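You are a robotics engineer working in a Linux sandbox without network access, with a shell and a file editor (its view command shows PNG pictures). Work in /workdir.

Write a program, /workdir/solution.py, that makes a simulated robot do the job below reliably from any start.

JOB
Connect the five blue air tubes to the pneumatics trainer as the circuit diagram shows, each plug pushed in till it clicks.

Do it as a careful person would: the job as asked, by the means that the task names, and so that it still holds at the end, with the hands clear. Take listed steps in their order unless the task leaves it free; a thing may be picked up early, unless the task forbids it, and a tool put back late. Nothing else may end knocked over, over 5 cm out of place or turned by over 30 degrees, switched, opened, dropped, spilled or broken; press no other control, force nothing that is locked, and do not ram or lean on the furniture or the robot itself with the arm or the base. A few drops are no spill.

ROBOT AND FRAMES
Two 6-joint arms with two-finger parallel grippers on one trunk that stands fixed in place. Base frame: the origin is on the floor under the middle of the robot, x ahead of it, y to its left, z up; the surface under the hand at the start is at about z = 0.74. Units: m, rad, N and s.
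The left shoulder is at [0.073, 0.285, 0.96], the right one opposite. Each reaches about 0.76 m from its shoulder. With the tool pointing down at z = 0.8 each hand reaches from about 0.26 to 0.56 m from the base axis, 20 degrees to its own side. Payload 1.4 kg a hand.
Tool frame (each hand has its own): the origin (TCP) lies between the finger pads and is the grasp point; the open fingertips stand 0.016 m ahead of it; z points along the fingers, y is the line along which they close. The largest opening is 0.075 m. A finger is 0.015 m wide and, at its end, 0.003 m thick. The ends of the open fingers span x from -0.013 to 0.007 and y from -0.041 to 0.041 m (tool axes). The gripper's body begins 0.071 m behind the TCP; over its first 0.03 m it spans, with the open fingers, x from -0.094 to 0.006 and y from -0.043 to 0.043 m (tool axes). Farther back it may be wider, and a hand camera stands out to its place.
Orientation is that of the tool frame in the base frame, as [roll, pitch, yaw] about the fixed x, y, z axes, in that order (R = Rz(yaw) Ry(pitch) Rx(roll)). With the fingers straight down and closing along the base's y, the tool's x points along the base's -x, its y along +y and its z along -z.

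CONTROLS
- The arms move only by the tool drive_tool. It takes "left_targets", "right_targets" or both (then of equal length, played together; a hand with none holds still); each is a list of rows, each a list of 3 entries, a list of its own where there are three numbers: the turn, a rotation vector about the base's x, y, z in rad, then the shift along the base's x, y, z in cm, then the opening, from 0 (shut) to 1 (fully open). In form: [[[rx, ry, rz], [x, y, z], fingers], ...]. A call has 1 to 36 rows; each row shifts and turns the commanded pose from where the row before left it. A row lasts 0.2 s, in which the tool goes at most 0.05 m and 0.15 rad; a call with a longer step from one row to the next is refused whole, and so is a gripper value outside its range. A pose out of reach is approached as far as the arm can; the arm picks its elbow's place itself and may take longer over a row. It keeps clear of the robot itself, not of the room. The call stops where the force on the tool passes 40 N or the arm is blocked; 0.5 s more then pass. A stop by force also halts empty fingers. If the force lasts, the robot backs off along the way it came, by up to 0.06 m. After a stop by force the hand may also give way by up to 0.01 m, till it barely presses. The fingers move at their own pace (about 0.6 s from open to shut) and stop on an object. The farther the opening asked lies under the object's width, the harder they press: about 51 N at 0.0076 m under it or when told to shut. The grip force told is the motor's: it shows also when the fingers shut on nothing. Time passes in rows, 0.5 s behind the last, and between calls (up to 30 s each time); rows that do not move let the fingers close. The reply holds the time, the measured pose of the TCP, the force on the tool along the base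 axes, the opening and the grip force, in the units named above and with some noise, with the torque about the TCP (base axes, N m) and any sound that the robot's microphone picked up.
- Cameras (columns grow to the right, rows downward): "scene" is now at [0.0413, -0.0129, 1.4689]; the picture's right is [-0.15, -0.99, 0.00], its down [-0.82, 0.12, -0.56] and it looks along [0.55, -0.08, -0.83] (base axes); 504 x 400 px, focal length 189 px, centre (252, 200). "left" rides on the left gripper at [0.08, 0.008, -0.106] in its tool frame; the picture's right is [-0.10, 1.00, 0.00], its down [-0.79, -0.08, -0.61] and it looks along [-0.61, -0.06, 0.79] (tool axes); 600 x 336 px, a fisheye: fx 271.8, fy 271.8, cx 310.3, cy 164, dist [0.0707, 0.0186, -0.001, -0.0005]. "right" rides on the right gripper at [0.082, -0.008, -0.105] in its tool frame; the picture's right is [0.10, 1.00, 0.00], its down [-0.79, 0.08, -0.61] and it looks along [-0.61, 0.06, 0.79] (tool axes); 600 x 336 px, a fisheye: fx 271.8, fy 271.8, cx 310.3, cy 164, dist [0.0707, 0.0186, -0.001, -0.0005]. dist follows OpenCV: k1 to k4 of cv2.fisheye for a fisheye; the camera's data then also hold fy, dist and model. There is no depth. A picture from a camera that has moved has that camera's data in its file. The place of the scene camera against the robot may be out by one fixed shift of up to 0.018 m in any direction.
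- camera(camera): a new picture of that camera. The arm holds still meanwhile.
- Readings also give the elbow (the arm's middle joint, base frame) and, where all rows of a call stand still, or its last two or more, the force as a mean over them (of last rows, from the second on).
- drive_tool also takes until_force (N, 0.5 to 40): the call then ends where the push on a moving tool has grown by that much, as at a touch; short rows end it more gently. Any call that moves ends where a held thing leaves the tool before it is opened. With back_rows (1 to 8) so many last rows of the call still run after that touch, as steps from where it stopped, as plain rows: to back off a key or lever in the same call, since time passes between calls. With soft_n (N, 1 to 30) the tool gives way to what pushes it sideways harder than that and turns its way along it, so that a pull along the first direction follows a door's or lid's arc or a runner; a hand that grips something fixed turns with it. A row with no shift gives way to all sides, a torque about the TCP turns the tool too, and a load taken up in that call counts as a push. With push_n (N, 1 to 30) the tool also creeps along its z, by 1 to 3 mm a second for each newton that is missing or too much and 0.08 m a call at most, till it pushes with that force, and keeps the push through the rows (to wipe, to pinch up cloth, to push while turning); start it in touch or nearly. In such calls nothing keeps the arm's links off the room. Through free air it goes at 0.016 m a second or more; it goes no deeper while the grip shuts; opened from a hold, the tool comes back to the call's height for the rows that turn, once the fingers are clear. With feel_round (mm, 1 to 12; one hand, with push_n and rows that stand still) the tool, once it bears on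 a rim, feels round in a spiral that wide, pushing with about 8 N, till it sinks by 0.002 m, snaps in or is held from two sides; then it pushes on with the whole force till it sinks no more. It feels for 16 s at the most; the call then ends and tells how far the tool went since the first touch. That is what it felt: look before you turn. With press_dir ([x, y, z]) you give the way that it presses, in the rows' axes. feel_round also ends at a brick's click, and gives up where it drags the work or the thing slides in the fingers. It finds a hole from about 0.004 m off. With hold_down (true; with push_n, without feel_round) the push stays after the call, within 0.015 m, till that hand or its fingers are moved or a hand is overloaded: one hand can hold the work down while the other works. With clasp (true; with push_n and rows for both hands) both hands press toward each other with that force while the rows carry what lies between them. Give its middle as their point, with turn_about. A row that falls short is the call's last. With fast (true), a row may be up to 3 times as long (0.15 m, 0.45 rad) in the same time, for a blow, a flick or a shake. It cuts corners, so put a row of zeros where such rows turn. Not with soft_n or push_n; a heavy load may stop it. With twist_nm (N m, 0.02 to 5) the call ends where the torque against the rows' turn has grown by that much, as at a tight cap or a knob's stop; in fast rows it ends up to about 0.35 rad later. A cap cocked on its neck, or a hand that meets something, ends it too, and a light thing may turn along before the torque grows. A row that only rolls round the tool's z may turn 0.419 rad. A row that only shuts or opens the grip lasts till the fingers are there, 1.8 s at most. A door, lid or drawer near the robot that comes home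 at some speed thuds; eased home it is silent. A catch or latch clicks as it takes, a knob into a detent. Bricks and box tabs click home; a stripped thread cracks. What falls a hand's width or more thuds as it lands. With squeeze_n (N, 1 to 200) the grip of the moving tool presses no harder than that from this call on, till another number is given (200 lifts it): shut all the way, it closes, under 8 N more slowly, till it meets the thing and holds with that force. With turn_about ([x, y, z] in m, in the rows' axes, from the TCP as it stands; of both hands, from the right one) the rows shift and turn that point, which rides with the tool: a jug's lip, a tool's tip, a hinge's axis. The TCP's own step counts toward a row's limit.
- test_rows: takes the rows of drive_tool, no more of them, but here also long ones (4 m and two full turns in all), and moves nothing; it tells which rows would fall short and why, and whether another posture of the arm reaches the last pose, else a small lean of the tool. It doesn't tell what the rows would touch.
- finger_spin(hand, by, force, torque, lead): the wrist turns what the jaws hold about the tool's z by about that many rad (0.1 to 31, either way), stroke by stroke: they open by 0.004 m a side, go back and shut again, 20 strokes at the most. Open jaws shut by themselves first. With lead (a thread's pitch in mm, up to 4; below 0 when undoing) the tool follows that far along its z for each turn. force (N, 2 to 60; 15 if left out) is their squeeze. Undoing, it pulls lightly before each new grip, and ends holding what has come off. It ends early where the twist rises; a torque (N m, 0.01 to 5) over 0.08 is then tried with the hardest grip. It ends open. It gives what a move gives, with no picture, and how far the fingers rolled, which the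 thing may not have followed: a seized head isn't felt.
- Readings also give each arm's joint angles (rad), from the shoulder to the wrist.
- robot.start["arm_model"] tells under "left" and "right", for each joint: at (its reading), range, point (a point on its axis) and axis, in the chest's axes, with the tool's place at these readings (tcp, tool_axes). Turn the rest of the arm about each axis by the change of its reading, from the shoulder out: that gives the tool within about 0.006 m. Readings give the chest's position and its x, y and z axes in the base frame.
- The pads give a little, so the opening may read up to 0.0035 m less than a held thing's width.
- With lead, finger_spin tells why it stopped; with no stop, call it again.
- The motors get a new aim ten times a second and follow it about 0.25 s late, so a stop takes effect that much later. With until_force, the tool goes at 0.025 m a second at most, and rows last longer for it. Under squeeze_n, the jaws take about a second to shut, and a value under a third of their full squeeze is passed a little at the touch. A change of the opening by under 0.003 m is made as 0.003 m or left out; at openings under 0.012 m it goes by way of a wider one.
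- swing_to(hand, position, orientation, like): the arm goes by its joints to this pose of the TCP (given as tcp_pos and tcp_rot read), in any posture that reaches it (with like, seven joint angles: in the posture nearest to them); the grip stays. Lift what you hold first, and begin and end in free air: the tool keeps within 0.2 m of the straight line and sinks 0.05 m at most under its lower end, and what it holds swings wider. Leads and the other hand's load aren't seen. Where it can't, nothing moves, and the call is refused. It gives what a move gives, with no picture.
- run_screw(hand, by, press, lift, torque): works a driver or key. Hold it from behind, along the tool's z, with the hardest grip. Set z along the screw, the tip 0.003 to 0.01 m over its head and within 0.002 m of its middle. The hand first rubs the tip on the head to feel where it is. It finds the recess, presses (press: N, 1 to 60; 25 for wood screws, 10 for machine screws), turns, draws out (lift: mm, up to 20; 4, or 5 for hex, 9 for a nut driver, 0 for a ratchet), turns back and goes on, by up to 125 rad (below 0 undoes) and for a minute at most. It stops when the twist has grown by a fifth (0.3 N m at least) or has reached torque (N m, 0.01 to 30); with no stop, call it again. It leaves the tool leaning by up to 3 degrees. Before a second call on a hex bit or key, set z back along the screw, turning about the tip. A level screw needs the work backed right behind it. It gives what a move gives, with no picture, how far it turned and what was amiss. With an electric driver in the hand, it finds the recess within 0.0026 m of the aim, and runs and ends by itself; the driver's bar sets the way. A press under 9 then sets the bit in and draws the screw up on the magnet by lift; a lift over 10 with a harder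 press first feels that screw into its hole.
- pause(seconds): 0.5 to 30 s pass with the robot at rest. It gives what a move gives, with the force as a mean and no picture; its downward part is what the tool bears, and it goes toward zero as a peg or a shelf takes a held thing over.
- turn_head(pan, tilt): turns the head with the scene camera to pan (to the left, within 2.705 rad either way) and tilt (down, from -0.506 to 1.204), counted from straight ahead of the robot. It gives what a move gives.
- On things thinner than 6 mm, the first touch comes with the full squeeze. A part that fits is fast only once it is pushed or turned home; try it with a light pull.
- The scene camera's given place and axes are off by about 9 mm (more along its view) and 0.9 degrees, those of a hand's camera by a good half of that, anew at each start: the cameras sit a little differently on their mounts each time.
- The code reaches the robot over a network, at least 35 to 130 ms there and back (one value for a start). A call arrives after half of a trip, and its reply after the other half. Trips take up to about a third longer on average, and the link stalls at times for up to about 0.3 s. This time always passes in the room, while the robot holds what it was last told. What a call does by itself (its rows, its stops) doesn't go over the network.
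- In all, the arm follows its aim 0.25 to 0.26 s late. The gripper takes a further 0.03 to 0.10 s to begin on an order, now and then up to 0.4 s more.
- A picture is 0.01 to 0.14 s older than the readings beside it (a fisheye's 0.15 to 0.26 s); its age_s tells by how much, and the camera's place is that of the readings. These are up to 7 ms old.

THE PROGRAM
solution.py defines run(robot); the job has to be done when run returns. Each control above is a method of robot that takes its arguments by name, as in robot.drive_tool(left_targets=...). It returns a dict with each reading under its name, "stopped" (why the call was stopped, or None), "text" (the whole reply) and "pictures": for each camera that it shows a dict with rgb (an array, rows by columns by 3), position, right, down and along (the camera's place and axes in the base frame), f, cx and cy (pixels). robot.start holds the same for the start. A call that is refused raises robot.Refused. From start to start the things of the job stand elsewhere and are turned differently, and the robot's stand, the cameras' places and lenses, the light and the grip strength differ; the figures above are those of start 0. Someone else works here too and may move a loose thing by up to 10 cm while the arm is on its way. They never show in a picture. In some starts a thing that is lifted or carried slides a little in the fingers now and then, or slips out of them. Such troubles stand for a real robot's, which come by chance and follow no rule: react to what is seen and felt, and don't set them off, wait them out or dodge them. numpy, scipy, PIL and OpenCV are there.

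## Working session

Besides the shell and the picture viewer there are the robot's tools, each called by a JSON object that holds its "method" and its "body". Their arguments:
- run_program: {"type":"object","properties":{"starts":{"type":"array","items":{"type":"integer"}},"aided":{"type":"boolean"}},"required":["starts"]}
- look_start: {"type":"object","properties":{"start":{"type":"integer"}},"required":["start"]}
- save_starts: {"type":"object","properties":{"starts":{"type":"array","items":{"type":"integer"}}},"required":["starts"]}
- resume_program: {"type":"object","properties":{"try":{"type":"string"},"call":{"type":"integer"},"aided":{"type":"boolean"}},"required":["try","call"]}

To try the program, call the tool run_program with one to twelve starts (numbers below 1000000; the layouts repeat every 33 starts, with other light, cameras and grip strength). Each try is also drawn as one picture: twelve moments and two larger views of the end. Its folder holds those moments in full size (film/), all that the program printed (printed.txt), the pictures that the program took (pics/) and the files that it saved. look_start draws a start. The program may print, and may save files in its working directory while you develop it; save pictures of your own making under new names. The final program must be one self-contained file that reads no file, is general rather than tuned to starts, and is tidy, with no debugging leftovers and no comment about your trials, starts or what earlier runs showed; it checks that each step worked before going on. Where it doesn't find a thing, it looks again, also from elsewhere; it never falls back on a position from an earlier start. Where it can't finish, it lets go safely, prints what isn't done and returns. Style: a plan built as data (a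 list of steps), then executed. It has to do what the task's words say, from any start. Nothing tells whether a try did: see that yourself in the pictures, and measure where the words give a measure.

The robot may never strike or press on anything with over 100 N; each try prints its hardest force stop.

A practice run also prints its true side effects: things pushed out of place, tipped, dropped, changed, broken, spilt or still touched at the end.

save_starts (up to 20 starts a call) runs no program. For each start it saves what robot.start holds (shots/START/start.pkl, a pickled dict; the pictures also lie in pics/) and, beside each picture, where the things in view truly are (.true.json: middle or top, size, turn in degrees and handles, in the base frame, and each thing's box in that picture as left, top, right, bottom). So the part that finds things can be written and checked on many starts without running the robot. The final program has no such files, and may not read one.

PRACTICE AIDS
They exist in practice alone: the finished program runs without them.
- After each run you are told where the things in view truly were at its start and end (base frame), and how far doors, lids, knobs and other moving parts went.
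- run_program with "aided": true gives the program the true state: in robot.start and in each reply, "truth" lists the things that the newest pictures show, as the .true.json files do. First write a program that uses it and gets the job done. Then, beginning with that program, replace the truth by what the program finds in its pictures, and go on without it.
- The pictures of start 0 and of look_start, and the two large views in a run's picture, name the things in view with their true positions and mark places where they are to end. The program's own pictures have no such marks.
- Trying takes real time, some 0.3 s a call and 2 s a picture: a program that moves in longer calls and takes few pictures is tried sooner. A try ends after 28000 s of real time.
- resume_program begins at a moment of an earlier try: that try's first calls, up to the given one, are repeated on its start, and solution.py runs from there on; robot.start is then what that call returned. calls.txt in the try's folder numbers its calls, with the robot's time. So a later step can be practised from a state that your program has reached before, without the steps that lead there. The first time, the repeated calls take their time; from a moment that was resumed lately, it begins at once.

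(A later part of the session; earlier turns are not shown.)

```bash
cd /workdir && cat src/3_arm.py src/6_plan.py src/9_debug.py; cat dev_log.py dev_run.py dev_resume.py build.sh
```

```text
# ---------------------------------------------------------------- the arms

class Arm:
    """One arm: keeps track of its commanded pose and moves it in true coordinates."""

    STIFFNESS = np.array([80, 80, 80, 11, 10, 10])
    FRICTION_MISS = np.repeat([0.004, 0.02], 3)
    MAX_ROWS = 36

    def __init__(self, robot, side):
        self.robot, self.side = robot, side
        self.sign = 1 if side == "left" else -1
        chest = pose(robot.start["chest position"], orthonormal(robot.start["chest axes"]).T)
        self.chain = Chain(robot.start["arm_model"][side], chest)
        self.calibration = None
        self.play = np.zeros(6)
        self.aim_off = np.zeros(3)
        self.opening = 1.0
        self.clicks = self.pops = 0
        self._note(robot.start)
        self.command = self.read
        self.camera_in_tool = inverse(self.read) @ Camera(robot.start["pictures"][side]).read_frame

    def _note(self, reply):
        roll, pitch, yaw = reply[f"{self.side}_tcp_rot"]
        turn = rotation(yaw * Z_AXIS) @ rotation(pitch * Y_AXIS) @ rotation(roll * X_AXIS)
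        self.read = pose(reply[f"{self.side}_tcp_pos"], turn)
        self.angles = np.array(reply[f"{self.side}_joint angles"])[self.chain.live]
        self.gap = reply[f"{self.side}_opening"]
        self.clock = reply["clock"]
        self._listen(reply)

    def _listen(self, reply):
        """A plug snaps as it goes home, and pops as it is pulled out."""
        self.clicks += "snap" in reply.get("text", "")
        self.pops += "pop" in reply.get("text", "")

    def _bend(self, angles):
        if self.calibration is None:
            return np.eye(4)
        return self.calibration.bend(self.side, self.chain.posture(angles), self.play)

    @property
    def true(self):
        return self._bend(self.angles) @ self.read

    @property
    def holds_plug(self):
        return self.opening == 0 and 0.008 < self.gap < 0.0125

    def to_read(self, target):
        """The reading at which the tool truly has the given pose."""
        read = target
        for _ in range(3):
            read = inverse(self._bend(self.chain.solve(read)[0])) @ target
        return read

    def room(self, target, elbow=0.3):
        """Least distance of a joint from its limits at a true pose; below 0 out of reach.

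        The elbow counts as at its limit when it is bent by the given angle.
        """
        angles, error = self.chain.solve(inverse(self._bend(self.chain.solve(target)[0])) @ target)
        low, high = self.chain.limits.T
        margins = np.minimum(angles - np.r_[low[:2], elbow, low[3:]], high - angles)
        return margins.min() if error < 5e-4 else -1 - error

    def glide(self, *commands, stride=0.045, rest=0, ease=False):
        """Straight moves through commanded poses, then rows at rest; tells whether all ran."""
        poses = [self.command]
        for command in commands:
            start, step = poses[-1], difference(poses[-1], command)
            count = int(max(np.linalg.norm(step[:3]) / stride, np.linalg.norm(step[3:]) / 0.145)) + 1
            poses += [advanced(start, step * (k + 1) / count) for k in range(count)]
        if ease:
            poses[-1:] = [advanced(poses[-2], share * difference(*poses[-2:])) for share in (0.6, 0.9, 1)]
        poses += poses[-1:] * rest
        steps = [difference(start, end) for start, end in zip(poses, poses[1:])]
        rows = [[step[3:].tolist(), (100 * step[:3]).tolist(), self.opening] for step in steps]
        for first in range(0, len(rows), self.MAX_ROWS):
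            batch = rows[first:first + self.MAX_ROWS]
            reply = self.robot.drive_tool(**{f"{self.side}_targets": batch})
            self._note(reply)
            self.command = self.read if reply["stopped"] else poses[first + len(batch)]
            if reply["stopped"]:
                debug("stopped", self.side, reply["stopped"])
                return False
        return True

    def travel(self, *targets, stride=0.035):
        """Move through true poses in free air and come to rest gently.

        A miss beyond what friction explains means that the command is not where it is thought to be.
        """
        reads = [self.to_read(target) for target in targets]
        for _ in range(5):
            if self.glide(*reads, stride=stride, rest=1, ease=True):
                miss = difference(reads[-1], self.read)
                excess = miss - np.clip(miss, -self.FRICTION_MISS, self.FRICTION_MISS)
                self.command = advanced(self.command, 0.7 * excess)
                if (abs(excess) < self.FRICTION_MISS).all():
                    return
                debug("resync", miss * 1e3)
            reads = reads[-1:]
        raise Trouble(f"the {self.side} hand does not get where it should")

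    def carry(self, *targets):
        """Move what the hand holds in short stages, and no farther once it is lost or caught."""
        for target in targets:
            start, step = self.command, difference(self.command, self.to_read(target))
            count = int(max(np.linalg.norm(step[:3]) / 0.032, np.linalg.norm(step[3:]) / 0.28)) + 1
            for stage in range(1, count + 1):
                if not self.glide(advanced(start, step * stage / count), stride=0.017) or self.gap < 0.002:
                    raise Trouble("the fingers have lost their hold")
                debug("  lag", (self.command - self.read)[:3, 3] * 1e3)
                if np.linalg.norm((self.command - self.read)[:3, 3]) > 0.02:
                    raise Trouble("the tube is caught")

    def approach(self, target, way, tolerance, tries=4):
        """Come to a true pose along the vector `way`, again if the tool ends off that line.

        The joints stick, so each try is aimed off by a part of the errors so far.
        """
        read, along = self.to_read(target), unit(way)
        for _ in range(tries):
            aim = shifted(read, self.aim_off)
            self.glide(shifted(aim, -way), stride=0.01)
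            self.glide(aim, stride=0.004, rest=1)
            error = (read - self.read)[:3, 3]
            debug("  approach", error * 1e3)
            self.aim_off = np.clip(self.aim_off + 0.5 * error, -0.004, 0.004)
            if np.linalg.norm(np.cross(error, along)) < tolerance:
                return

    def press(self, read, point, along, forces):
        """Press with a point of the tool by aiming the soft joints past a read pose.

        The force runs through the given values, as fast as the rows allow; tells whether all ran.
        """
        angles = self.chain.solve(read)[0]
        give = along @ self.chain.jacobian(angles, apply(read, point))[:3] / self.STIFFNESS
        base = inverse(self.chain.forward(angles)[0]) @ read

        def aim(force):
            return shifted(self.chain.forward(angles + force * give)[0] @ base, self.aim_off)

        step = difference(aim(0), aim(1))
        per_row = min(0.046 / np.linalg.norm(step[:3]), 0.14 / np.linalg.norm(step[3:]))
        ramps = [np.linspace(start, end, int(abs(end - start) / per_row) + 2)[1:]
                 for start, end in zip(forces, forces[1:])]
        return self.glide(*map(aim, np.concatenate([forces[:1], *ramps])), stride=0.049)

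    def grip(self, width):
        self.opening = float(width / FULL_OPENING)
        self.glide(rest=2)

    def look(self, wanted, holding=False):
        """A picture of the hand camera, placed by the landmarks that it shows."""
        reply = self.robot.camera(camera=self.side)
        self._listen(reply)
        picture = reply["pictures"][self.side]
        shot = Shot(picture)
        shot.sighting = Sighting(self.side, Camera(picture), self.chain.posture(self.angles))
        self.calibration.learn(shot, wanted)
        self.play = self.calibration.play(shot.sighting)
        free = gripper_mask(shot, self.camera_in_tool @ self.calibration.mount(self.side), self.gap)
        shot.layers = colour_layers(shot, self.calibration.table, free)
        if holding:
            shot.layers[..., SEEN] = 1
        return shot

    def rise(self):
        """Straight up until the hand is clear of the trainer."""
        if self.true[2, 3] < TABLE_HEIGHT + 0.1:
            self.glide(shifted(self.read, (TABLE_HEIGHT + 0.12 - self.true[2, 3]) * Z_AXIS), stride=0.03)

    def park(self):
        self.rise()
        self.travel(hand_pose([0.27, 0.42 * self.sign, 1.0], 0.0))




# ---------------------------------------------------------------- the plan

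ROUNDS = 3


@dataclass
class Step:
    name: str
    action: callable
    arguments: tuple = ()


def preparing_steps(job, arms):
    return ([Step("find the trainer", job.locate_trainer)]
            + [Step(f"calibrate the {arm.side} camera", job.calibrate, (arm,)) for arm in arms]
            + [Step("read the diagram", job.read_circuit)])


def connecting_steps(job):
    """The missing tubes from left to right, a short one before a long one that spans it."""
    return [Step(f"connect {describe(pair)}", job.connect, (pair,)) for pair in sorted(job.missing(), key=max)]


def checking_steps(job):
    return ([Step(f"secure the plug in {PORT_NAMES[port]}", job.secure, (port,)) for port in sorted(job.seated)]
            + [Step("inspect the plugs", job.inspect)])


def leaving_steps(job):
    return [Step(f"clear the {arm.side} hand", arm.park) for arm in job.arms]


def execute(step, robot):
    """Carry out one step; tells whether it worked."""
    try:
        step.action(*step.arguments)
    except (Trouble, robot.Refused, ValueError) as reason:
        print(f"Could not {step.name}: {reason}")
        return False
    return True


def run(robot):
    job = Job(robot)
    debug_job(job)
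    prepared = any(all(execute(step, robot) for step in preparing_steps(job, arms))
                   for arms in (job.arms, job.arms[::-1]))
    for _ in range(ROUNDS):
        if prepared and job.missing():
            for plan in (connecting_steps, checking_steps):
                for step in plan(job):
                    execute(step, robot)
    for step in leaving_steps(job):
        execute(step, robot)
    if not prepared:
        print("Not done: no tube is connected.")
    elif job.missing():
        print("Not done:", ", ".join(map(describe, job.missing())))
    elif job.lacks_a_click():
        print("Not done: a plug was heard to let go and did not click again.")
    else:
        print("All five tubes are connected.")


ROBOT = None
def debug(*items):
    with np.printoptions(suppress=True, precision=3, linewidth=200):
        text=' '.join(str(np.array(i) if isinstance(i, list) and i and isinstance(i[0], (float, np.floating)) else (round(float(i), 4) if isinstance(i, (float, np.floating)) else (i.round(1) if isinstance(i,np.ndarray) and i.dtype.kind=='f' and abs(i).max()>1.01 else i))) for i in items)
    if ROBOT is None: print(text)
    else: ROBOT.note(text)
def true_plugs():
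    return [t for t in (getattr(ROBOT,'truth',None) or []) if t['name']=='tube plug']
def debug_error(frame):
    T=true_plugs()
    if not T: return None
    t=min(T,key=lambda t:np.linalg.norm(t['centre']-frame[:3,3]))
    return np.r_[(frame[:3,3]-t['centre'])*1e3,(np.degrees(np.arctan2(frame[1,0],frame[0,0]))-t['yaw'])%180-90,np.degrees(np.arcsin(frame[2,0])),t['tilt']-90]
def debug_scene(scene):
    if ROBOT is not None: ROBOT.scene(scene)
def debug_partner(scene,seated,plug):
    T=true_plugs()
    if len(T)%2 or not T: return plug
    i=int(np.argmin([np.linalg.norm(t['centre']-seated.centre) for t in T])); c=np.array(T[i^1]['centre'])
    right=min(scene.loose,key=lambda p:np.linalg.norm(p.centre-c),default=None)
    if right is None or np.linalg.norm(right.centre-c)>0.012: debug('PARTNER NOT FOUND',c); return plug
    debug('partner','ok' if right is plug else 'WRONG',(c-seated.centre)*1e3,np.degrees(right.yaw))
    return right
JOB=None
def debug_job(job):
    global JOB
    JOB=job
VOTES=[]
def debug_votes(v):
    k=v.argmax(); VOTES.append((round(float(v[k]),1),round(float(v[abs(np.arange(len(v))-k)>10].max()),1),int(k-150))); debug('votes',VOTES[-1])

import pickle, traceback
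class Logged:
    """robot proxy that records every call"""
    def __init__(s, robot):
        global ROBOT
        ROBOT=s; s._r=robot; s.start=robot.start; s.Refused=robot.Refused; s.log=[('start',{},robot.start)]; s.truth=robot.start.get('truth'); s.notes=[]; s.scenes=[]; s.extra={}
    def __getattr__(s, name):
        def call(**kw):
            r=getattr(s._r,name)(**kw); s.log.append((name,kw,r))
            if name=='camera': s.truth=r.get('truth')
            if 'heard' in r['text'] and 'snap' not in r['text']: s.note('HEARD '+r['text'].split('heard')[1][:60])
            return r
        return call
    def note(s,text): s.notes.append(f'{len(s.log)-1} {text}')
    def scene(s,scene):
        s.scenes.append((len(s.log)-1,[(sh.read_frame,sh.frame) for sh in scene.shots],sorted(scene.seated)))
    def dump(s,extra=None):
        open('notes.txt','w').write('\n'.join(s.notes)+'\n'); pickle.dump((s.log,dict(s.extra,scenes=s.scenes,extra=extra)),open('log.pkl','wb'))

_run=run
def run(robot):
    robot=Logged(robot)
    try: _run(robot); robot.camera(camera='scene')
    except Exception: debug(traceback.format_exc()); print(traceback.format_exc()[-200:])
    finally: print('calls',len(robot.log)); robot.dump(JOB.calibration.values)
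def load_job(robot):
    class U(pickle.Unpickler):
        def persistent_load(s,k): return robot if k=='robot' else None
        def find_class(s,mod,name): return globals()[name] if mod=='sol' else super().find_class(mod,name)
    return U(open('/workdir/state.pkl','rb')).load()
#!/bin/bash
# ./build.sh [dev files...] : core.py = src/*.py ; solution.py = core + dev files
cd /workdir; cat src/[0-9]_*.py > core.py; cat core.py "$@" > solution.py
```

```bash
cd /workdir && cat src/0_base.py; ls runs | tail -30
```

```text
"""Connect five air tubes to a pneumatics trainer as its circuit diagram shows.

The hand cameras are first calibrated on the trainer's ports, which also
locates the trainer.  The diagram is read and turned into a list of steps.
Each step finds a plug, takes it, measures how it sits in the fingers and
pushes it into its port until the click is heard.

Poses are 4 x 4 matrices in the base frame; units are m, rad and N.  A "read"
pose is what the motors report, a "true" pose is the calibrated one.
"""
import itertools
from dataclasses import dataclass, field

import cv2
import numpy as np

TABLE_HEIGHT = 0.74

# The trainer's frame: origin in the mouth of the air port, x into the ports, z up.
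PORT_NAMES = ("air", "valve 1", "valve 2", "valve 4", "yellow IN", "yellow OUT",
              "green IN", "green OUT", "cylinder A", "cylinder B")
PORT_COLOURS = ("red", "grey", "grey", "grey", "yellow", "yellow", "green", "green", "grey", "grey")
PORT_Y = -np.array([0, 0.080, 0.125, 0.170, 0.2427, 0.2877, 0.3577, 0.4027, 0.4732, 0.5972])
PORTS = np.column_stack([0 * PORT_Y, PORT_Y, 0 * PORT_Y])
PORT_HEIGHT = 0.045
SIDE_ROOM = 0.18

# The diagram repeats the row of ports, smaller, on a board that leans back.
DIAGRAM_SCALE = 0.6015
DIAGRAM_LEAN = np.radians(30)
DOTS = DIAGRAM_SCALE * (PORTS - (PORTS[0] + PORTS[-1]) / 2)

# A plug along its axis, from its middle toward its tip.
PLUG_RADIUS, COLLAR_RADIUS = 0.006, 0.0055
PLUG_REAR, COLLAR, COLLAR_END, BODY_END, PLUG_TIP = -0.021, -0.0165, -0.012, 0.012, 0.021
TUBE_RADIUS = 0.003
TUBE_LENGTH = 0.364
TUBE_SPAN = 0.087
SEATED = -0.011

FULL_OPENING = 0.075
FINGERTIP = np.array([0.005, 0.0398, 0.016])
FINGER_OUTLINE = np.array([[0.0055, 0.0454, -0.0114], [0.0055, 0.0407, 0.016],
                           [0.005, 0.0379, 0.016], [-0.0055, 0.0379, 0.016],
                           [-0.0125, 0.0379, 0.0085], [-0.0135, 0.0379, -0.0114]])
HAND_OUTLINE = np.array([[-0.094, -0.06, -0.09], [-0.094, 0.06, -0.09], [0, -0.06, -0.09],
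                         [0, 0.06, -0.09], [0.1, -0.025, -0.11], [0.1, 0.025, -0.11]])

X_AXIS, Y_AXIS, Z_AXIS = np.eye(3)


class Trouble(Exception):
    """A step did not work out."""


# ---------------------------------------------------------------- geometry

def unit(vector):
    return vector / np.linalg.norm(vector, axis=-1, keepdims=True)


def rotation(vector):
    return cv2.Rodrigues(np.array(vector, float))[0]


def rotation_vector(matrix):
    return cv2.Rodrigues(np.array(matrix, float))[0].ravel()


def orthonormal(matrix):
    left, _, right = np.linalg.svd(np.array(matrix, float))
    return left @ right


def pose(position=(0, 0, 0), turn=np.eye(3)):
    result = np.eye(4)
    result[:3, :3], result[:3, 3] = turn, position
    return result


def inverse(frame):
    return pose(-frame[:3, :3].T @ frame[:3, 3], frame[:3, :3].T)


def apply(frame, points):
    return np.asarray(points) @ frame[:3, :3].T + frame[:3, 3]


def shifted(frame, offset):
    return pose(offset) @ frame


def turn_about(point, vector):
    turn = rotation(vector)
    return pose(point - turn @ point, turn)


def difference(start, end):
    """Shift and rotation vector from one pose to another, as six numbers."""
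    return np.r_[end[:3, 3] - start[:3, 3], rotation_vector(end[:3, :3] @ start[:3, :3].T)]


def advanced(frame, step):
    return pose(frame[:3, 3] + step[:3], rotation(step[3:]) @ frame[:3, :3])


def hand_pose(position, tilt, yaw=0.0):
    """Fingers down, then tilted so that they point ahead along the given yaw."""
    return pose(position, rotation(yaw * Z_AXIS) @ rotation((np.pi - tilt) * Y_AXIS))


def direction(yaw, pitch=0.0):
    return np.stack([np.cos(yaw) * np.cos(pitch), np.sin(yaw) * np.cos(pitch),
                     np.sin(pitch) + 0 * yaw], axis=-1)


def wrapped(angle):
    return (angle + np.pi) % (2 * np.pi) - np.pi


def jacobian(function, values, step=1e-5):
    base = function(values)
    columns = [(function(values + delta) - base) / step for delta in step * np.eye(len(values))]
    return base, np.column_stack(columns)


@dataclass
class Posture:
    """Where the joints are, roughly what gravity puts on them, and how they shift the tool."""
    points: np.ndarray
    axes: np.ndarray
    torques: np.ndarray
    levers: np.ndarray


class Chain:
    """Kinematics of one arm."""

    def __init__(self, model, chest):
        self.live = [j for j, axis in enumerate(model["axis"]) if np.any(axis)]
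        self.zero = np.array(model["at"])[self.live]
        self.limits = np.array(model["range"])[self.live]
        self.points = apply(chest, np.array(model["point"])[self.live])
        self.axes = unit(np.array(model["axis"])[self.live] @ chest[:3, :3].T)
        self.tool = chest @ pose(model["tcp"], orthonormal(model["tool_axes"]).T)
        usual = hand_pose([0.4, 0.3 * np.sign(self.points[0, 1]), 0.85], 0.0)
        self.usual = self.posture(self.solve(usual)[0])

    def forward(self, angles):
        """The tool's pose, and a point on and the axis of every joint."""
        motion, points, axes = np.eye(4), [], []
        for point, axis, angle in zip(self.points, self.axes, angles - self.zero):
            points.append(apply(motion, point))
            axes.append(motion[:3, :3] @ axis)
            motion = motion @ turn_about(point, axis * angle)
        return motion @ self.tool, np.array(points), np.array(axes)

    def jacobian(self, angles, point):
        _, points, axes = self.forward(angles)
        return np.vstack([np.cross(axes, point - points).T, axes.T])

    def solve(self, target):
        """Joint angles for a pose, and how far the tool then stays from it."""
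        angles = self.zero.copy()
        now, wanted = (frame[:3, 3] - self.points[0] for frame in (self.tool, target))
        angles[0] += self.axes[0, 2] * wrapped(np.arctan2(wanted[1], wanted[0])
                                               - np.arctan2(now[1], now[0]))
        weights = np.repeat([1, 0.2], 3)
        for _ in range(30):
            tool, points, axes = self.forward(angles)
            error = weights * difference(tool, target)
            if np.linalg.norm(error) < 2e-5:
                break
            slope = weights[:, None] * np.vstack([np.cross(axes, tool[:3, 3] - points).T, axes.T])
            step = np.linalg.solve(slope.T @ slope + 1e-4 * np.eye(6), slope.T @ error)
            angles = np.clip(angles + step / max(1, abs(step).max() / 0.5), *self.limits.T)
        return angles, np.linalg.norm(error)

    def posture(self, angles):
        tool, points, axes = self.forward(angles)
        centres = np.array([points[1:3].mean(0), points[2:4].mean(0), points[4], points[5],
                            apply(tool, [-0.03, 0, -0.09])])
        weights = -9.81 * np.outer([1.2, 1.0, 0.45, 0.4, 0.7], Z_AXIS)
        torques = [axes[j] @ np.cross(centres - points[j], weights)[max(j - 1, 0):].sum(0)
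                   for j in range(6)]
        return Posture(points, axes, np.array(torques), np.cross(axes, tool[:3, 3] - points).T)


# ---------------------------------------------------------------- pictures

class Camera:
    """The lens of one picture and its pose: as read, and as best known (`frame`)."""

    def __init__(self, picture):
        self.centre = np.array([picture["cx"], picture["cy"]])
        self.focal = np.array([picture["f"], picture.get("fy", picture["f"])])
        self.distortion = picture["dist"] if picture.get("model") == "fisheye" else None
        axes = orthonormal([picture["right"], picture["down"], picture["along"]]).T
        self.read_frame = self.frame = pose(picture["position"], axes)

    def pixels(self, points, frame=None):
        x, y, z = np.moveaxis(apply(inverse(self.frame if frame is None else frame), points), -1, 0)
        if self.distortion is None:
            scale = 1 / np.maximum(z, 1e-3)
        else:
            radius = np.hypot(x, y) + 1e-12
            scale = self._bent(np.arctan2(radius, z)) / radius
        return self.centre + self.focal * np.stack([x * scale, y * scale], axis=-1)

    def _bent(self, angle):
        return angle * np.polyval(np.r_[self.distortion[::-1], 1], angle ** 2)

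    def rays(self, pixels):
        flat = (np.asarray(pixels) - self.centre) / self.focal
        radius = np.linalg.norm(flat, axis=-1, keepdims=True) + 1e-12
        angle = np.arctan(radius)
        if self.distortion is not None:
            angles = np.linspace(0, 1.6, 800)
            angle = np.interp(radius, self._bent(angles), angles)
        local = np.concatenate([flat / radius * np.sin(angle), np.cos(angle)], axis=-1)
        return local @ self.frame[:3, :3].T


class Shot(Camera):
    """A picture; one of a hand camera also gets its sighting and colour layers."""

    def __init__(self, picture):
        super().__init__(picture)
        self.rgb = np.asarray(picture["rgb"], np.float32)
        self.sighting = self.layers = None

    def sample(self, image, points, outside=0.0):
        return sample(image, self.pixels(points), outside)


def sample(image, pixels, outside=0.0):
    """Bilinear samples of an image at an array of (column, row) places."""
    flat = np.asarray(pixels, np.float32).reshape(-1, 2)
    padded = np.vstack([flat, np.zeros((1024 - len(flat) % 1024, 2), np.float32)])
    values = cv2.remap(image, padded.reshape(-1, 1024, 2), None, cv2.INTER_LINEAR,
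                       borderValue=(outside,) * 4)
    values = values.reshape((len(padded),) + image.shape[2:])[:len(flat)]
    return values.reshape(np.shape(pixels)[:-1] + image.shape[2:])


def plane_grid(frame, rows, columns, step):
    """Points of a frame's xy plane: x runs with the rows, y with the columns."""
    x, y = np.meshgrid(np.arange(*rows, step), np.arange(*columns, step), indexing="ij")
    return apply(frame, np.stack([x, y, 0 * x], axis=-1))


def blurred(image, sigma):
    return cv2.GaussianBlur(image, (0, 0), sigma)


def blueness(rgb):
    return (rgb[..., 2] - rgb[..., 0]) / (rgb.sum(-1) + 30)


def ring_samples(image, radius, count=8):
    """The image as seen from `count` places on a circle about each pixel."""
    size = image.shape[::-1]
    return np.array([cv2.warpAffine(image, np.c_[np.eye(2), radius * direction(angle)[:2]], size,
                                    borderMode=cv2.BORDER_REPLICATE)
                     for angle in np.arange(count) * 2 * np.pi / count])


def peaks(image, allowed, spacing):
    """Local maxima as (column, row) with sub-pixel precision, the highest first."""
    top = (image >= cv2.dilate(image, np.ones((spacing, spacing), np.uint8))) & allowed
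    rows, columns = np.add(np.nonzero(top[1:-1, 1:-1]), 1)
    middle = image[rows, columns]

    def vertex(before, after):
        return 0.5 * (before - after) / np.minimum(before - 2 * middle + after, -1e-9)

    places = np.column_stack([columns + vertex(image[rows, columns - 1], image[rows, columns + 1]),
                              rows + vertex(image[rows - 1, columns], image[rows + 1, columns])])
    return places[np.argsort(-middle)]


046_start1132
047_start1132
048_start1155
048_start1158
048_start1161
048_start1164
048_start1167
048_start1170
048_start1173
048_start1176
048_start1179
048_start1182
048_start1185
049_start1116
049_start1132
049_start1161
049_start1179
049_start1182
049_start126
050_start1189
050_start1192
050_start1195
050_start1198
050_start1201
050_start1204
050_start1207
050_start1210
050_start1213
050_start1216
050_start1219
```

```bash
cd /workdir && ls runs/050_start1213 && head -c 1500 runs/050_start1213/calls.txt && echo && cat runs/050_start1213/printed.txt && cat mkstate.py dev_x5.py dev_x6.py dev_x1.py sp.py t59.py; ls runs/050_start1213/pics | head; cat runs/050_start1213/pics/$(ls runs/050_start1213/pics | grep json | sed -n 10p)
```

```text
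calls.txt
film
film.png
pics
printed.txt
solution.py
1 2.8 s drive_tool
2 6.3 s drive_tool
3 7.5 s turn_head
4 8.5 s pause
5 8.6 s camera
6 11.2 s drive_tool
7 11.2 s camera
8 13.7 s drive_tool
9 13.8 s camera
10 17.2 s drive_tool
11 17.3 s camera
12 19.4 s drive_tool
13 19.4 s camera
14 21.9 s drive_tool
15 21.9 s camera
16 24.3 s drive_tool
17 24.3 s camera
18 26.9 s drive_tool
19 27.0 s camera
20 28.8 s drive_tool
21 31.6 s drive_tool
22 34.6 s drive_tool
23 34.6 s camera
24 37.0 s drive_tool
25 37.1 s camera
26 40.2 s drive_tool
27 40.2 s camera
28 42.3 s drive_tool
29 42.4 s camera
30 44.6 s drive_tool
31 44.7 s camera
32 46.9 s drive_tool
33 46.9 s camera
34 49.3 s drive_tool
35 49.4 s camera
36 51.9 s drive_tool
37 55.1 s drive_tool
38 57.5 s drive_tool
39 57.5 s camera
40 59.6 s drive_tool
41 59.7 s camera
42 62.0 s drive_tool
43 62.1 s camera
44 64.2 s drive_tool
45 64.2 s camera
46 70.5 s drive_tool
47 70.5 s camera
48 71.6 s drive_tool
49 73.2 s drive_tool
50 74.5 s drive_tool
51 75.7 s drive_tool
52 76.7 s drive_tool
53 77.7 s drive_tool
54 78.7 s drive_tool
55 79.6 s drive_tool
56 80.8 s drive_tool
57 81.8 s drive_tool
58 82.5 s drive_tool
59 82.6 s camera
60 83.7 s drive_tool
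61 84.8 s drive_tool
62 85.8 s drive_tool
63 87.4 s drive_tool
64 87.4 s camera
65 88.3 s drive_tool
66 89.7 s drive_tool
67 91.1 s drive_tool
68 93.8 s drive_tool
69 96.1 s drive_tool
70 97.1 s drive_tool
71 98.3 s drive_tool
72 99.4 s drive_tool
73 101.4 s drive_tool
74 101.5 s camera
75 103.6 s drive_tool
76 104.9 s drive_tool
77 105.2 s c
Could not connect valve 2 to green IN: no plug could be brought in
While connecting valve 2 to green IN: the right hand does not get where it should
While connecting valve 2 to green IN: the tube is caught
While connecting valve 2 to green IN: the tube is caught
While connecting valve 2 to green IN: the tube is caught
Could not connect valve 2 to green IN: no plug could be brought in
While connecting valve 2 to green IN: the tube is caught
While connecting valve 2 to green IN: the tube is caught
While connecting valve 2 to green IN: the tube is caught
While connecting valve 2 to green IN: the fingers have lost their hold
While connecting valve 2 to green IN: the tube is caught
While connecting valve 2 to green IN: the tube is caught
While connecting valve 2 to green IN: the tube is caught
Could not connect valve 2 to green IN: no plug could be brought in
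Not done: valve 2 to green IN
"""replay a logged run offline up to a call and pickle the Job:  mkstate.py RUN CALL"""
import sys,pickle,types,copyreg,io,os,numpy as np
class Stop(BaseException): pass
def replay(run,call=10**9,source=None,hook=None):
    log,ex=pickle.load(open(f'/workdir/runs/{run}/log.pkl','rb'))
    m=types.ModuleType('sol'); sys.modules['sol']=m
    exec(compile(open(source or f'/workdir/runs/{run}/solution.py').read(),'sol','exec'),m.__dict__)
    out={}
    class R:
        start=log[0][2]; Refused=RuntimeError; n=0
        def __getattr__(s,name):
            def f(**kw):
                if R.n>=min(call,len(log)-1):
                    if not out:
                        fr=sys._getframe(); loc={}
                        while fr: loc={**fr.f_locals,**loc} if fr.f_code.co_filename=='sol' else loc; fr=fr.f_back
                        job=getattr(m,'JOB',None) or loc['job']
                        for a in job.arms:
                            c=m.Arm(R,a.side)
                            for n,k,r in log[1:R.n+1]:
                                if n=='camera': continue
                                c._note(r)
                                for w,p,o in k.get(a.side+'_targets',[]): c.command=m.advanced(c.command,np.r_[np.array(p)/100,w]); c.opening=o
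                                if r['stopped'] and a.side+'_targets' in k: c.command=c.read
                            a.command,a.opening=c.command,c.opening
                        out.update(job=job,loc=loc,blob=dumps(m,(job,{k:loc[k] for k in('held','port','pair') if k in loc})))
                    raise Stop
                R.n+=1; assert log[R.n][0]==name,(R.n,name,log[R.n][0]); return log[R.n][2]
            return f
    m.Logged.dump=lambda s,*a:None
    if hook: hook(m)
    try: m.run(R())
    except Stop: pass
    return m,out
def dumps(m,obj):
    class P(pickle.Pickler):
        def persistent_id(s,o):
            if isinstance(o,m.Logged): return 'robot'
            if isinstance(o,np.ndarray) and o.size>50000: return 'none'
    f=io.BytesIO(); P(f).dump(obj); return f.getvalue()
if __name__=='__main__':
    m,out=replay(sys.argv[1],int(sys.argv[2])); open('/workdir/state.pkl','wb').write(out['blob']); print(len(out['blob']),out['job'].seated)

def run(robot):
    global JOB
    robot=Logged(robot); job,loc=load_job(robot); JOB=job; job.tilts={}; job.tugged=set()
    for a in job.arms: a.pops=0; c=a.clicks; a._note(robot.start); a.clicks=c
    def tell(what):
        robot.camera(camera='scene'); print(what,[round(t['centre'][0],3) for t in sorted(true_plugs(),key=lambda t:-t['centre'][1])],[(a.clicks,a.pops) for a in job.arms],len(robot.log))
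    try:
        tell('start'); port=3
        scene=job.survey(job.port_frame(port)[1,3]); g=min(job.direct_grasps(scene, Wish(scene.seated[port], port, 0.0, [])),key=lambda g:g.cost); arm=g.arm
        job.reach_for(g,scene); held=job.close_on(g); along=job.port_frame(port)[:3,0]; tip=apply(held,PLUG_TIP*X_AXIS); home=arm.read
        for f in np.arange(16,30,1):
            arm.glide(arm.read,stride=0.02,rest=1); arm.press(arm.read,tip,along,[0,-f,-f,-f,0])
            if arm.pops: break
        tell(f'pulled {f}')
        arm.glide(shifted(home,-0.012*along),stride=0.005,rest=1); arm.press(shifted(home,-0.005*along),tip,along,[1.5,3,5,7,7]); tell('set in')
        job.let_go(arm); tell('let go')
        for _ in range(2):
            for plan in (connecting_steps,checking_steps):
                for step in plan(job): execute(step,robot)
            tell('round')
            if not job.missing(): break
        for step in leaving_steps(job): execute(step,robot)
        tell('end')
    except Exception: debug(traceback.format_exc()); print(traceback.format_exc()[-400:])
    finally: print('calls',len(robot.log),job.seated,job.lacks_a_click()); robot.dump(JOB.calibration.values)

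def run(robot):
    global JOB
    robot=Logged(robot); job,loc=load_job(robot); JOB=job; job.tilts={}; job.tugged={3}; job.busy=None
    for a in job.arms: a.pops=0; c=a.clicks; a._note(robot.start); a.clicks=c; a.command=a.to_read(hand_pose([0.27, 0.42 * a.sign, 1.0], 0.0))
    def tell(what):
        robot.camera(camera='scene'); print(what,[round(t['centre'][0],3) for t in sorted(true_plugs(),key=lambda t:-t['centre'][1])],[(a.clicks,a.pops) for a in job.arms],len(robot.log))
    try:
        tell('start')
        for step in checking_steps(job)[1:]: execute(step,robot)
        for step in leaving_steps(job): execute(step,robot)
        tell('end')
    except Exception: debug(traceback.format_exc()); print(traceback.format_exc()[-400:])
    finally: print('calls',len(robot.log),job.seated,job.lacks_a_click()); robot.dump(JOB.calibration.values)

def run(robot):
    global JOB
    robot=Logged(robot); job,loc=load_job(robot); JOB=job; job.tilts={}
    for s in job.calibration.sightings:
        if not hasattr(s,'camera'): s.camera=s.shot; s.slack=Calibration.USUAL_SLACK
    for a in job.arms: a._note(robot.start) if 'left_tcp_pos' in robot.start else None
    try:
        for step in connecting_steps(job)[:N_STEPS]+leaving_steps(job): execute(step,robot)
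        robot.camera(camera='scene')
    except Exception: debug(traceback.format_exc()); print(traceback.format_exc()[-200:])
    finally: print('calls',len(robot.log),job.seated); robot.dump(JOB.calibration.values)
N_STEPS=1; ATTEMPTS=7
import sys,lib,cv2,glob,numpy as np
from PIL import Image
ims=[]
for c in sys.argv[2:]:
    f=glob.glob(f'runs/{sys.argv[1]}/pics/{int(c):03d}_*.png')[0]; im=np.ascontiguousarray(np.array(Image.open(f).convert('RGB'))[::-1,::-1])
    cv2.putText(im,f.split('/')[-1][:-4],(5,20),0,0.6,(255,255,0),2); ims.append(im)
lib.save('a',lib.grid(ims,3 if len(ims)>4 else 2),1 if len(ims)>4 else 1.3)
"""drags: intended against achieved plug motion"""
import sys,re,pickle,numpy as np,core
from core import *
runs=sys.argv[1:]; sys.argv[1:]=['core']
import t40
core.debug=lambda *a:None; core.debug_partner=lambda *a:None
np.set_printoptions(suppress=True,precision=0,linewidth=200)
for run in runs:
    G={}
    for l in open(f'runs/{run}/notes.txt'):
        m=re.match(r'(\d+) GRASP \[(\d), (\d)\] (\w+) (\w+) \[(.*?)\] .*?(?:\((\d), array\(\[(.*?)\]|None$)',l)
        if m: G[int(m[1])]=m
    if not any(m[5]=='None' for m in G.values()): continue
    prev=None
    for call,job,shots,T in t40.scenes(run):
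        tab=job.calibration.table; C=np.array([apply(inverse(tab),t['centre']) for t in T]); Y=[t['yaw'] for t in T]
        if prev is not None and len(C)==len(prev[1]):
            m,C0,i,Y0=prev; h=np.array(m[6].split(),float); d=np.array(m[8].split(','),float)
            want=h+d[:3]+rotation(d[3:])@(C0[i]-h)-C0[i]
            print(run,m[1],m[2]+m[3],'S' if int(m[2]) in job.seated else '-',m[4][0],'at',C0[i]*1e3,'handle',round(np.linalg.norm(h-C0[i])*1e3),'want',want[:2]*1e3,round(np.degrees(d[5])),'got',(C[i]-C0[i])*1e3,round((Y[i]-Y0[i]+90)%180-90),'next',G[call][5] if call in G else '?',flush=True)
        prev=None
        m=G.get(call)
        if m and m[5]=='None' and len(C):
            h=np.array(m[6].split(),float); L=[k for k in range(len(C)) if C[k,2]<0.04 or C[k,0]<-0.02]
            if int(m[2]) in job.seated:
                s=int(np.argmin(np.linalg.norm(C-[-0.011,PORT_Y[int(m[2])],0.045],axis=1))); i=s^1
            else: i=min(L,key=lambda k:np.linalg.norm(C[k]-h))
            if i<len(C): prev=(m,C,i,Y)
000_left.json
000_left.png
000_right.json
000_right.png
000_scene.json
000_scene.png
006_scene.json
006_scene.png
008_left.json
008_left.png
{"position": [0.3328, 0.0611, 0.8562], "right": [0.1503, 0.9858, 0.0743], "down": [0.3949, -0.1287, 0.9097], "along": [0.9063, -0.1075, -0.4087], "f": 271.8, "cx": 310.3, "cy": 164.0, "fy": 271.8, "dist": [0.0707, 0.0186, -0.001, -0.0005], "model": "fisheye", "age_s": 0.179}
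```

```bash
cd /workdir; cat t52.py t57.py; df -h . | tail -1; free -m
```

```text
"""t52.py LOGRUN PICRUN seated pair pic,pic,pic,pic ... : rebuild scenes of an unlogged run from its pictures"""
import sys,pickle,types,numpy as np,lib,cv2
from core import *
import core
np.set_printoptions(suppress=True,precision=3,linewidth=200)
def make_job(logrun):
    log,ex=pickle.load(open(f'runs/{logrun}/log.pkl','rb'))
    job=Job(types.SimpleNamespace(start=log[0][2])); c=job.calibration=Calibration(ex['extra'][:3],{a.side:a.chain.usual for a in job.arms}); job.circuit=[(0,1),(2,6),(3,4),(5,8),(7,9)]
    c.values=c.prior=ex['extra']; c.spread=c.spread*0.01; c.covariance=np.diag(c.spread**2)
    for a in job.arms: a.calibration=c
    return job
def scene_of(job,picrun,names,gap=0.024):
    shots=[]
    for n in names:
        arm=job.arms['right' in n]; p=lib.loadpic(f'runs/{picrun}/pics/{n}.png'); p['dist']=np.array(p['dist'])
        arm.read=Camera(p).read_frame@inverse(arm.camera_in_tool); arm.angles=arm.chain.solve(arm.read)[0]; arm.gap=gap
        arm.robot=types.SimpleNamespace(camera=lambda camera:{'pictures':{camera:p}})
        shots.append(arm.look(job.landmarks())); job.busy=arm
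    return Scene(shots,job.calibration,job.seated,[p for p in job.circuit if job.is_done(p)])
if __name__=='__main__':
    job=make_job(sys.argv[1]); job.seated=set(eval(sys.argv[3])); pair=eval(sys.argv[4])
    for names in sys.argv[5:]:
        sc=scene_of(job,sys.argv[2],names.split(','))
        print([(apply(inverse(sc.table),p.centre).round(3).tolist(),round(p.yaw,2)) for p in sc.loose])
        wishes=list(job.other_end_wishes(sc,*pair))
        for w in wishes:
            print('wish',apply(inverse(sc.table),w.plug.centre),w.doubt)
            for g in list(job.direct_grasps(sc,w))+sorted(job.dragging_grasps(sc,w),key=lambda g:g.cost)[:6]:
                print('  ',g.arm.side,g.port,apply(inverse(sc.table),g.plug.centre),round(g.plug.yaw,2),g.tilt,g.place,g.gap,'cost',round(g.cost,2),'hind',round(g.hindrance(sc.obstacles(w.plug),sc.table)*1e3,1))
        print('seated tube',apply(inverse(sc.table),sc.curve(sc.seated[pair[0]])[:12:2]))
"""compare choices of core_old and core on logged scenes"""
import sys,re,pickle,types,numpy as np,core,core_old
runs=sys.argv[1:]; sys.argv[1:]=['core']
import t40
core.debug=core_old.debug=lambda *a:None
core.debug_partner=core_old.debug_partner=lambda *a:None
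def show(g,sc):
    if g is None: return 'none'
    return f"{g.arm.side[0]} {g.port} {core.apply(core.inverse(sc.table),g.plug.centre)[:2].round(3)} c{g.cost:.1f}"+('' if g.way is None else f" by {core.difference(g.hand,g.way[-1])[[0,1,5]].round(2)}")
for run in runs:
    G={}
    for l in open(f'runs/{run}/notes.txt'):
        m=re.match(r'(\d+) GRASP \[(\d), (\d)\] (\w+) (\w+)',l)
        if m: G[int(m[1])]=(int(m[2]),int(m[3]))
    n=0
    for call,job,shots,T in t40.scenes(run):
        if call not in G or len(job.seated)<2: continue
        sc=core.Scene(shots,job.calibration,job.seated,[p for p in job.circuit if job.is_done(p)]); n+=1
        new=job.choose(sc,list(G[call]),[],False)
        keep=sc.pinning; sc.pinning=lambda p:0.0
        old=job.choose(sc,list(G[call]),[],False); sc.pinning=keep
        a,b=show(old,sc),show(new,sc)
        if re.sub(r'c[\d.]+','',a)!=re.sub(r'c[\d.]+','',b): print(run,call,G[call],a,'=>',b,flush=True)
    print(run,n,flush=True)
/dev/vda        252G   14G   68G  17% /
               total        used        free      shared  buff/cache   available
Mem:            3984         369        1977          13        1902        3614
Swap:              0           0           0
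```

```bash
cd /workdir && export OMP_NUM_THREADS=1 OPENBLAS_NUM_THREADS=1 && cat t40.py && ls runs/*/log.pkl | awk -F/ '{print $2}' | tr '\n' ' ' && cat src/1_calib.py | sed -n 1,366p | grep -n "def \|^class "
```

```text
"""t40.py CORE RUN... : matching against truth on all survey scenes of aided runs"""
import sys,pickle,types,time,importlib,numpy as np
core=importlib.import_module(sys.argv[1]); globals().update({k:v for k,v in vars(core).items() if not k.startswith('_')})
def scenes(run):
    log,ex=pickle.load(open(f'runs/{run}/log.pkl','rb'))
    job=Job(types.SimpleNamespace(start=log[0][2])); job.calibration=Calibration(np.zeros(3),{a.side:a.chain.usual for a in job.arms}); job.circuit=[(0,1),(2,6),(3,4),(5,8),(7,9)]
    job.calibration.values=ex['extra']
    for a in job.arms: a.calibration=job.calibration
    for call,frames,seated in ex['scenes']:
        cams=[i for i in range(call+1) if log[i][0]=='camera'][-len(frames):]; shots=[]
        for i,(rf,f) in zip(cams,frames):
            side=log[i][1]['camera']; arm=job.arms[side=='right']; s=Shot(log[i][2]['pictures'][side]); s.frame=f
            free=gripper_mask(s,arm.camera_in_tool@job.calibration.mount(side),log[i-1][2][side+'_opening']); s.layers=colour_layers(s,job.calibration.table,free); shots.append(s)
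        job.seated=set(seated); job.busy=arm
        T=max(([t for t in (log[i][2].get('truth') or []) if t['name']=='tube plug'] for i in cams),key=len)
        yield call,job,shots,T
if __name__=='__main__':
  for run in sys.argv[2:]:
    n=bad=0; t0=time.time(); last=None
    for call,job,shots,T in scenes(run):
        C=np.array([t['centre'] for t in T])
        if len(T)%2 or not T or (last is not None and last.shape==C.shape and abs(last-C).max()<0.002): continue
        last=C
        sc=Scene(shots,job.calibration,job.seated,[p for p in job.circuit if job.is_done(p)]); n+=1
        ix={p:int(np.linalg.norm(C-p.centre,axis=1).argmin()) for p in sc.plugs if np.linalg.norm(C-p.centre,axis=1).min()<0.012}
        msg=[]
        for p in sc.open_ends:
            if p not in ix: continue
            q=sc.partner.get(p); seen=(ix[p]^1) in ix.values(); S='S' if p not in sc.loose else ''
            if q is None and seen: msg.append(f'{S}{ix[p]} single')
            elif q is not None and ix.get(q,ix[p]^1)!=ix[p]^1: msg.append(f'{S}{ix[p]} WRONG{"" if seen else "(hidden)"} c{sc.certainty(p):.0f}')
        if msg: print(run,call,msg)
    print(run,n,'scenes',round((time.time()-t0)/max(n,1),1),'s',flush=True)
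006_start1 007_start1 007_start28 008_start1 009_start1 010_start1 011_start1 012_start1 013_start1 015_start1 016_start1 017_start19 017_start4 018_start0 018_start11 018_start12 018_start15 018_start18 018_start24 018_start25 018_start30 018_start31 018_start5 018_start6 018_start9 019_start0 019_start9 020_start0 022_start0 022_start24 022_start5 022_start9 023_start15 023_start19 023_start25 023_start3 023_start31 024_start19 025_start19 026_start19 027_start19 028_start3 029_start36 029_start37 029_start38 029_start39 029_start41 029_start44 030_start34 030_start51 030_start52 030_start55 030_start57 030_start58 030_start59 030_start62 030_start63 031_start101 031_start106 031_start108 031_start109 031_start111 031_start112 031_start113 031_start114 031_start132 032_start115 032_start116 032_start119 032_start120 032_start122 032_start126 032_start127 032_start130 032_start131 034_start111 037_start1017 038_start1017 038_start1040 041_start115 042_start1108 042_start1132 043_start115 044_start1132 045_start1132 046_start1132 047_start1132 049_start1116 049_start1132 049_start1161 049_start1179 049_start1182 049_start126 3:def find_trainer(shot):
22:def colours_around(rgb, places, radius):
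31:def find_ports(shot, trainer):
47:def find_dots(shot, board):
61:def find_fingertips(shot, backdrop, camera_in_tool):
80:def associate(expected, covariance, found, odds):
85:    def gains(mean, spread, free):
92:    def grow(i, j):
113:def misplacement(shots, frame, marks, find):
127:class Sighting:
138:class Calibration:
156:    def __init__(self, air_port, usual):
164:    def _frames(world):
169:    def _bend(self, side, arm, posture, play=0.0):
178:    def _mount(arm):
182:    def trainer(self):
186:    def table(self):
191:    def board(self):
195:    def bend(self, side, posture, play=0.0):
199:    def mount(self, side):
202:    def _expect(self, sighting):
204:        def project(values):
221:    def _noise(self, side, slope, slack, pixel_noise):
225:    def _term(self, sighting):
232:    def _fingertip_term(self, side):
235:        def project(values):
242:    def _solve(self):
253:    def add_fingertips(self, side, shot, camera_in_tool, tips):
257:    def play(self, sighting):
265:    def place(self, shot):
270:    def _detect(self, shot, wanted):
282:    def _match(self, shot, wanted, values, covariance, pixel_noise, least_odds):
298:    def learn(self, shot, wanted):
312:    def realign(self, shots, wanted):
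335:def pairings(items):
344:def read_diagram(shots, board):
```

{"method": "save_starts", "body": {"starts": [1213,1204,1195]}}

```text
shots/1213: start.pkl, pics/000_scene.true.json, pics/000_right.true.json, pics/000_left.true.json
shots/1204: start.pkl, pics/000_scene.true.json, pics/000_right.true.json, pics/000_left.true.json
shots/1195: start.pkl, pics/000_scene.true.json, pics/000_right.true.json, pics/000_left.true.json
```

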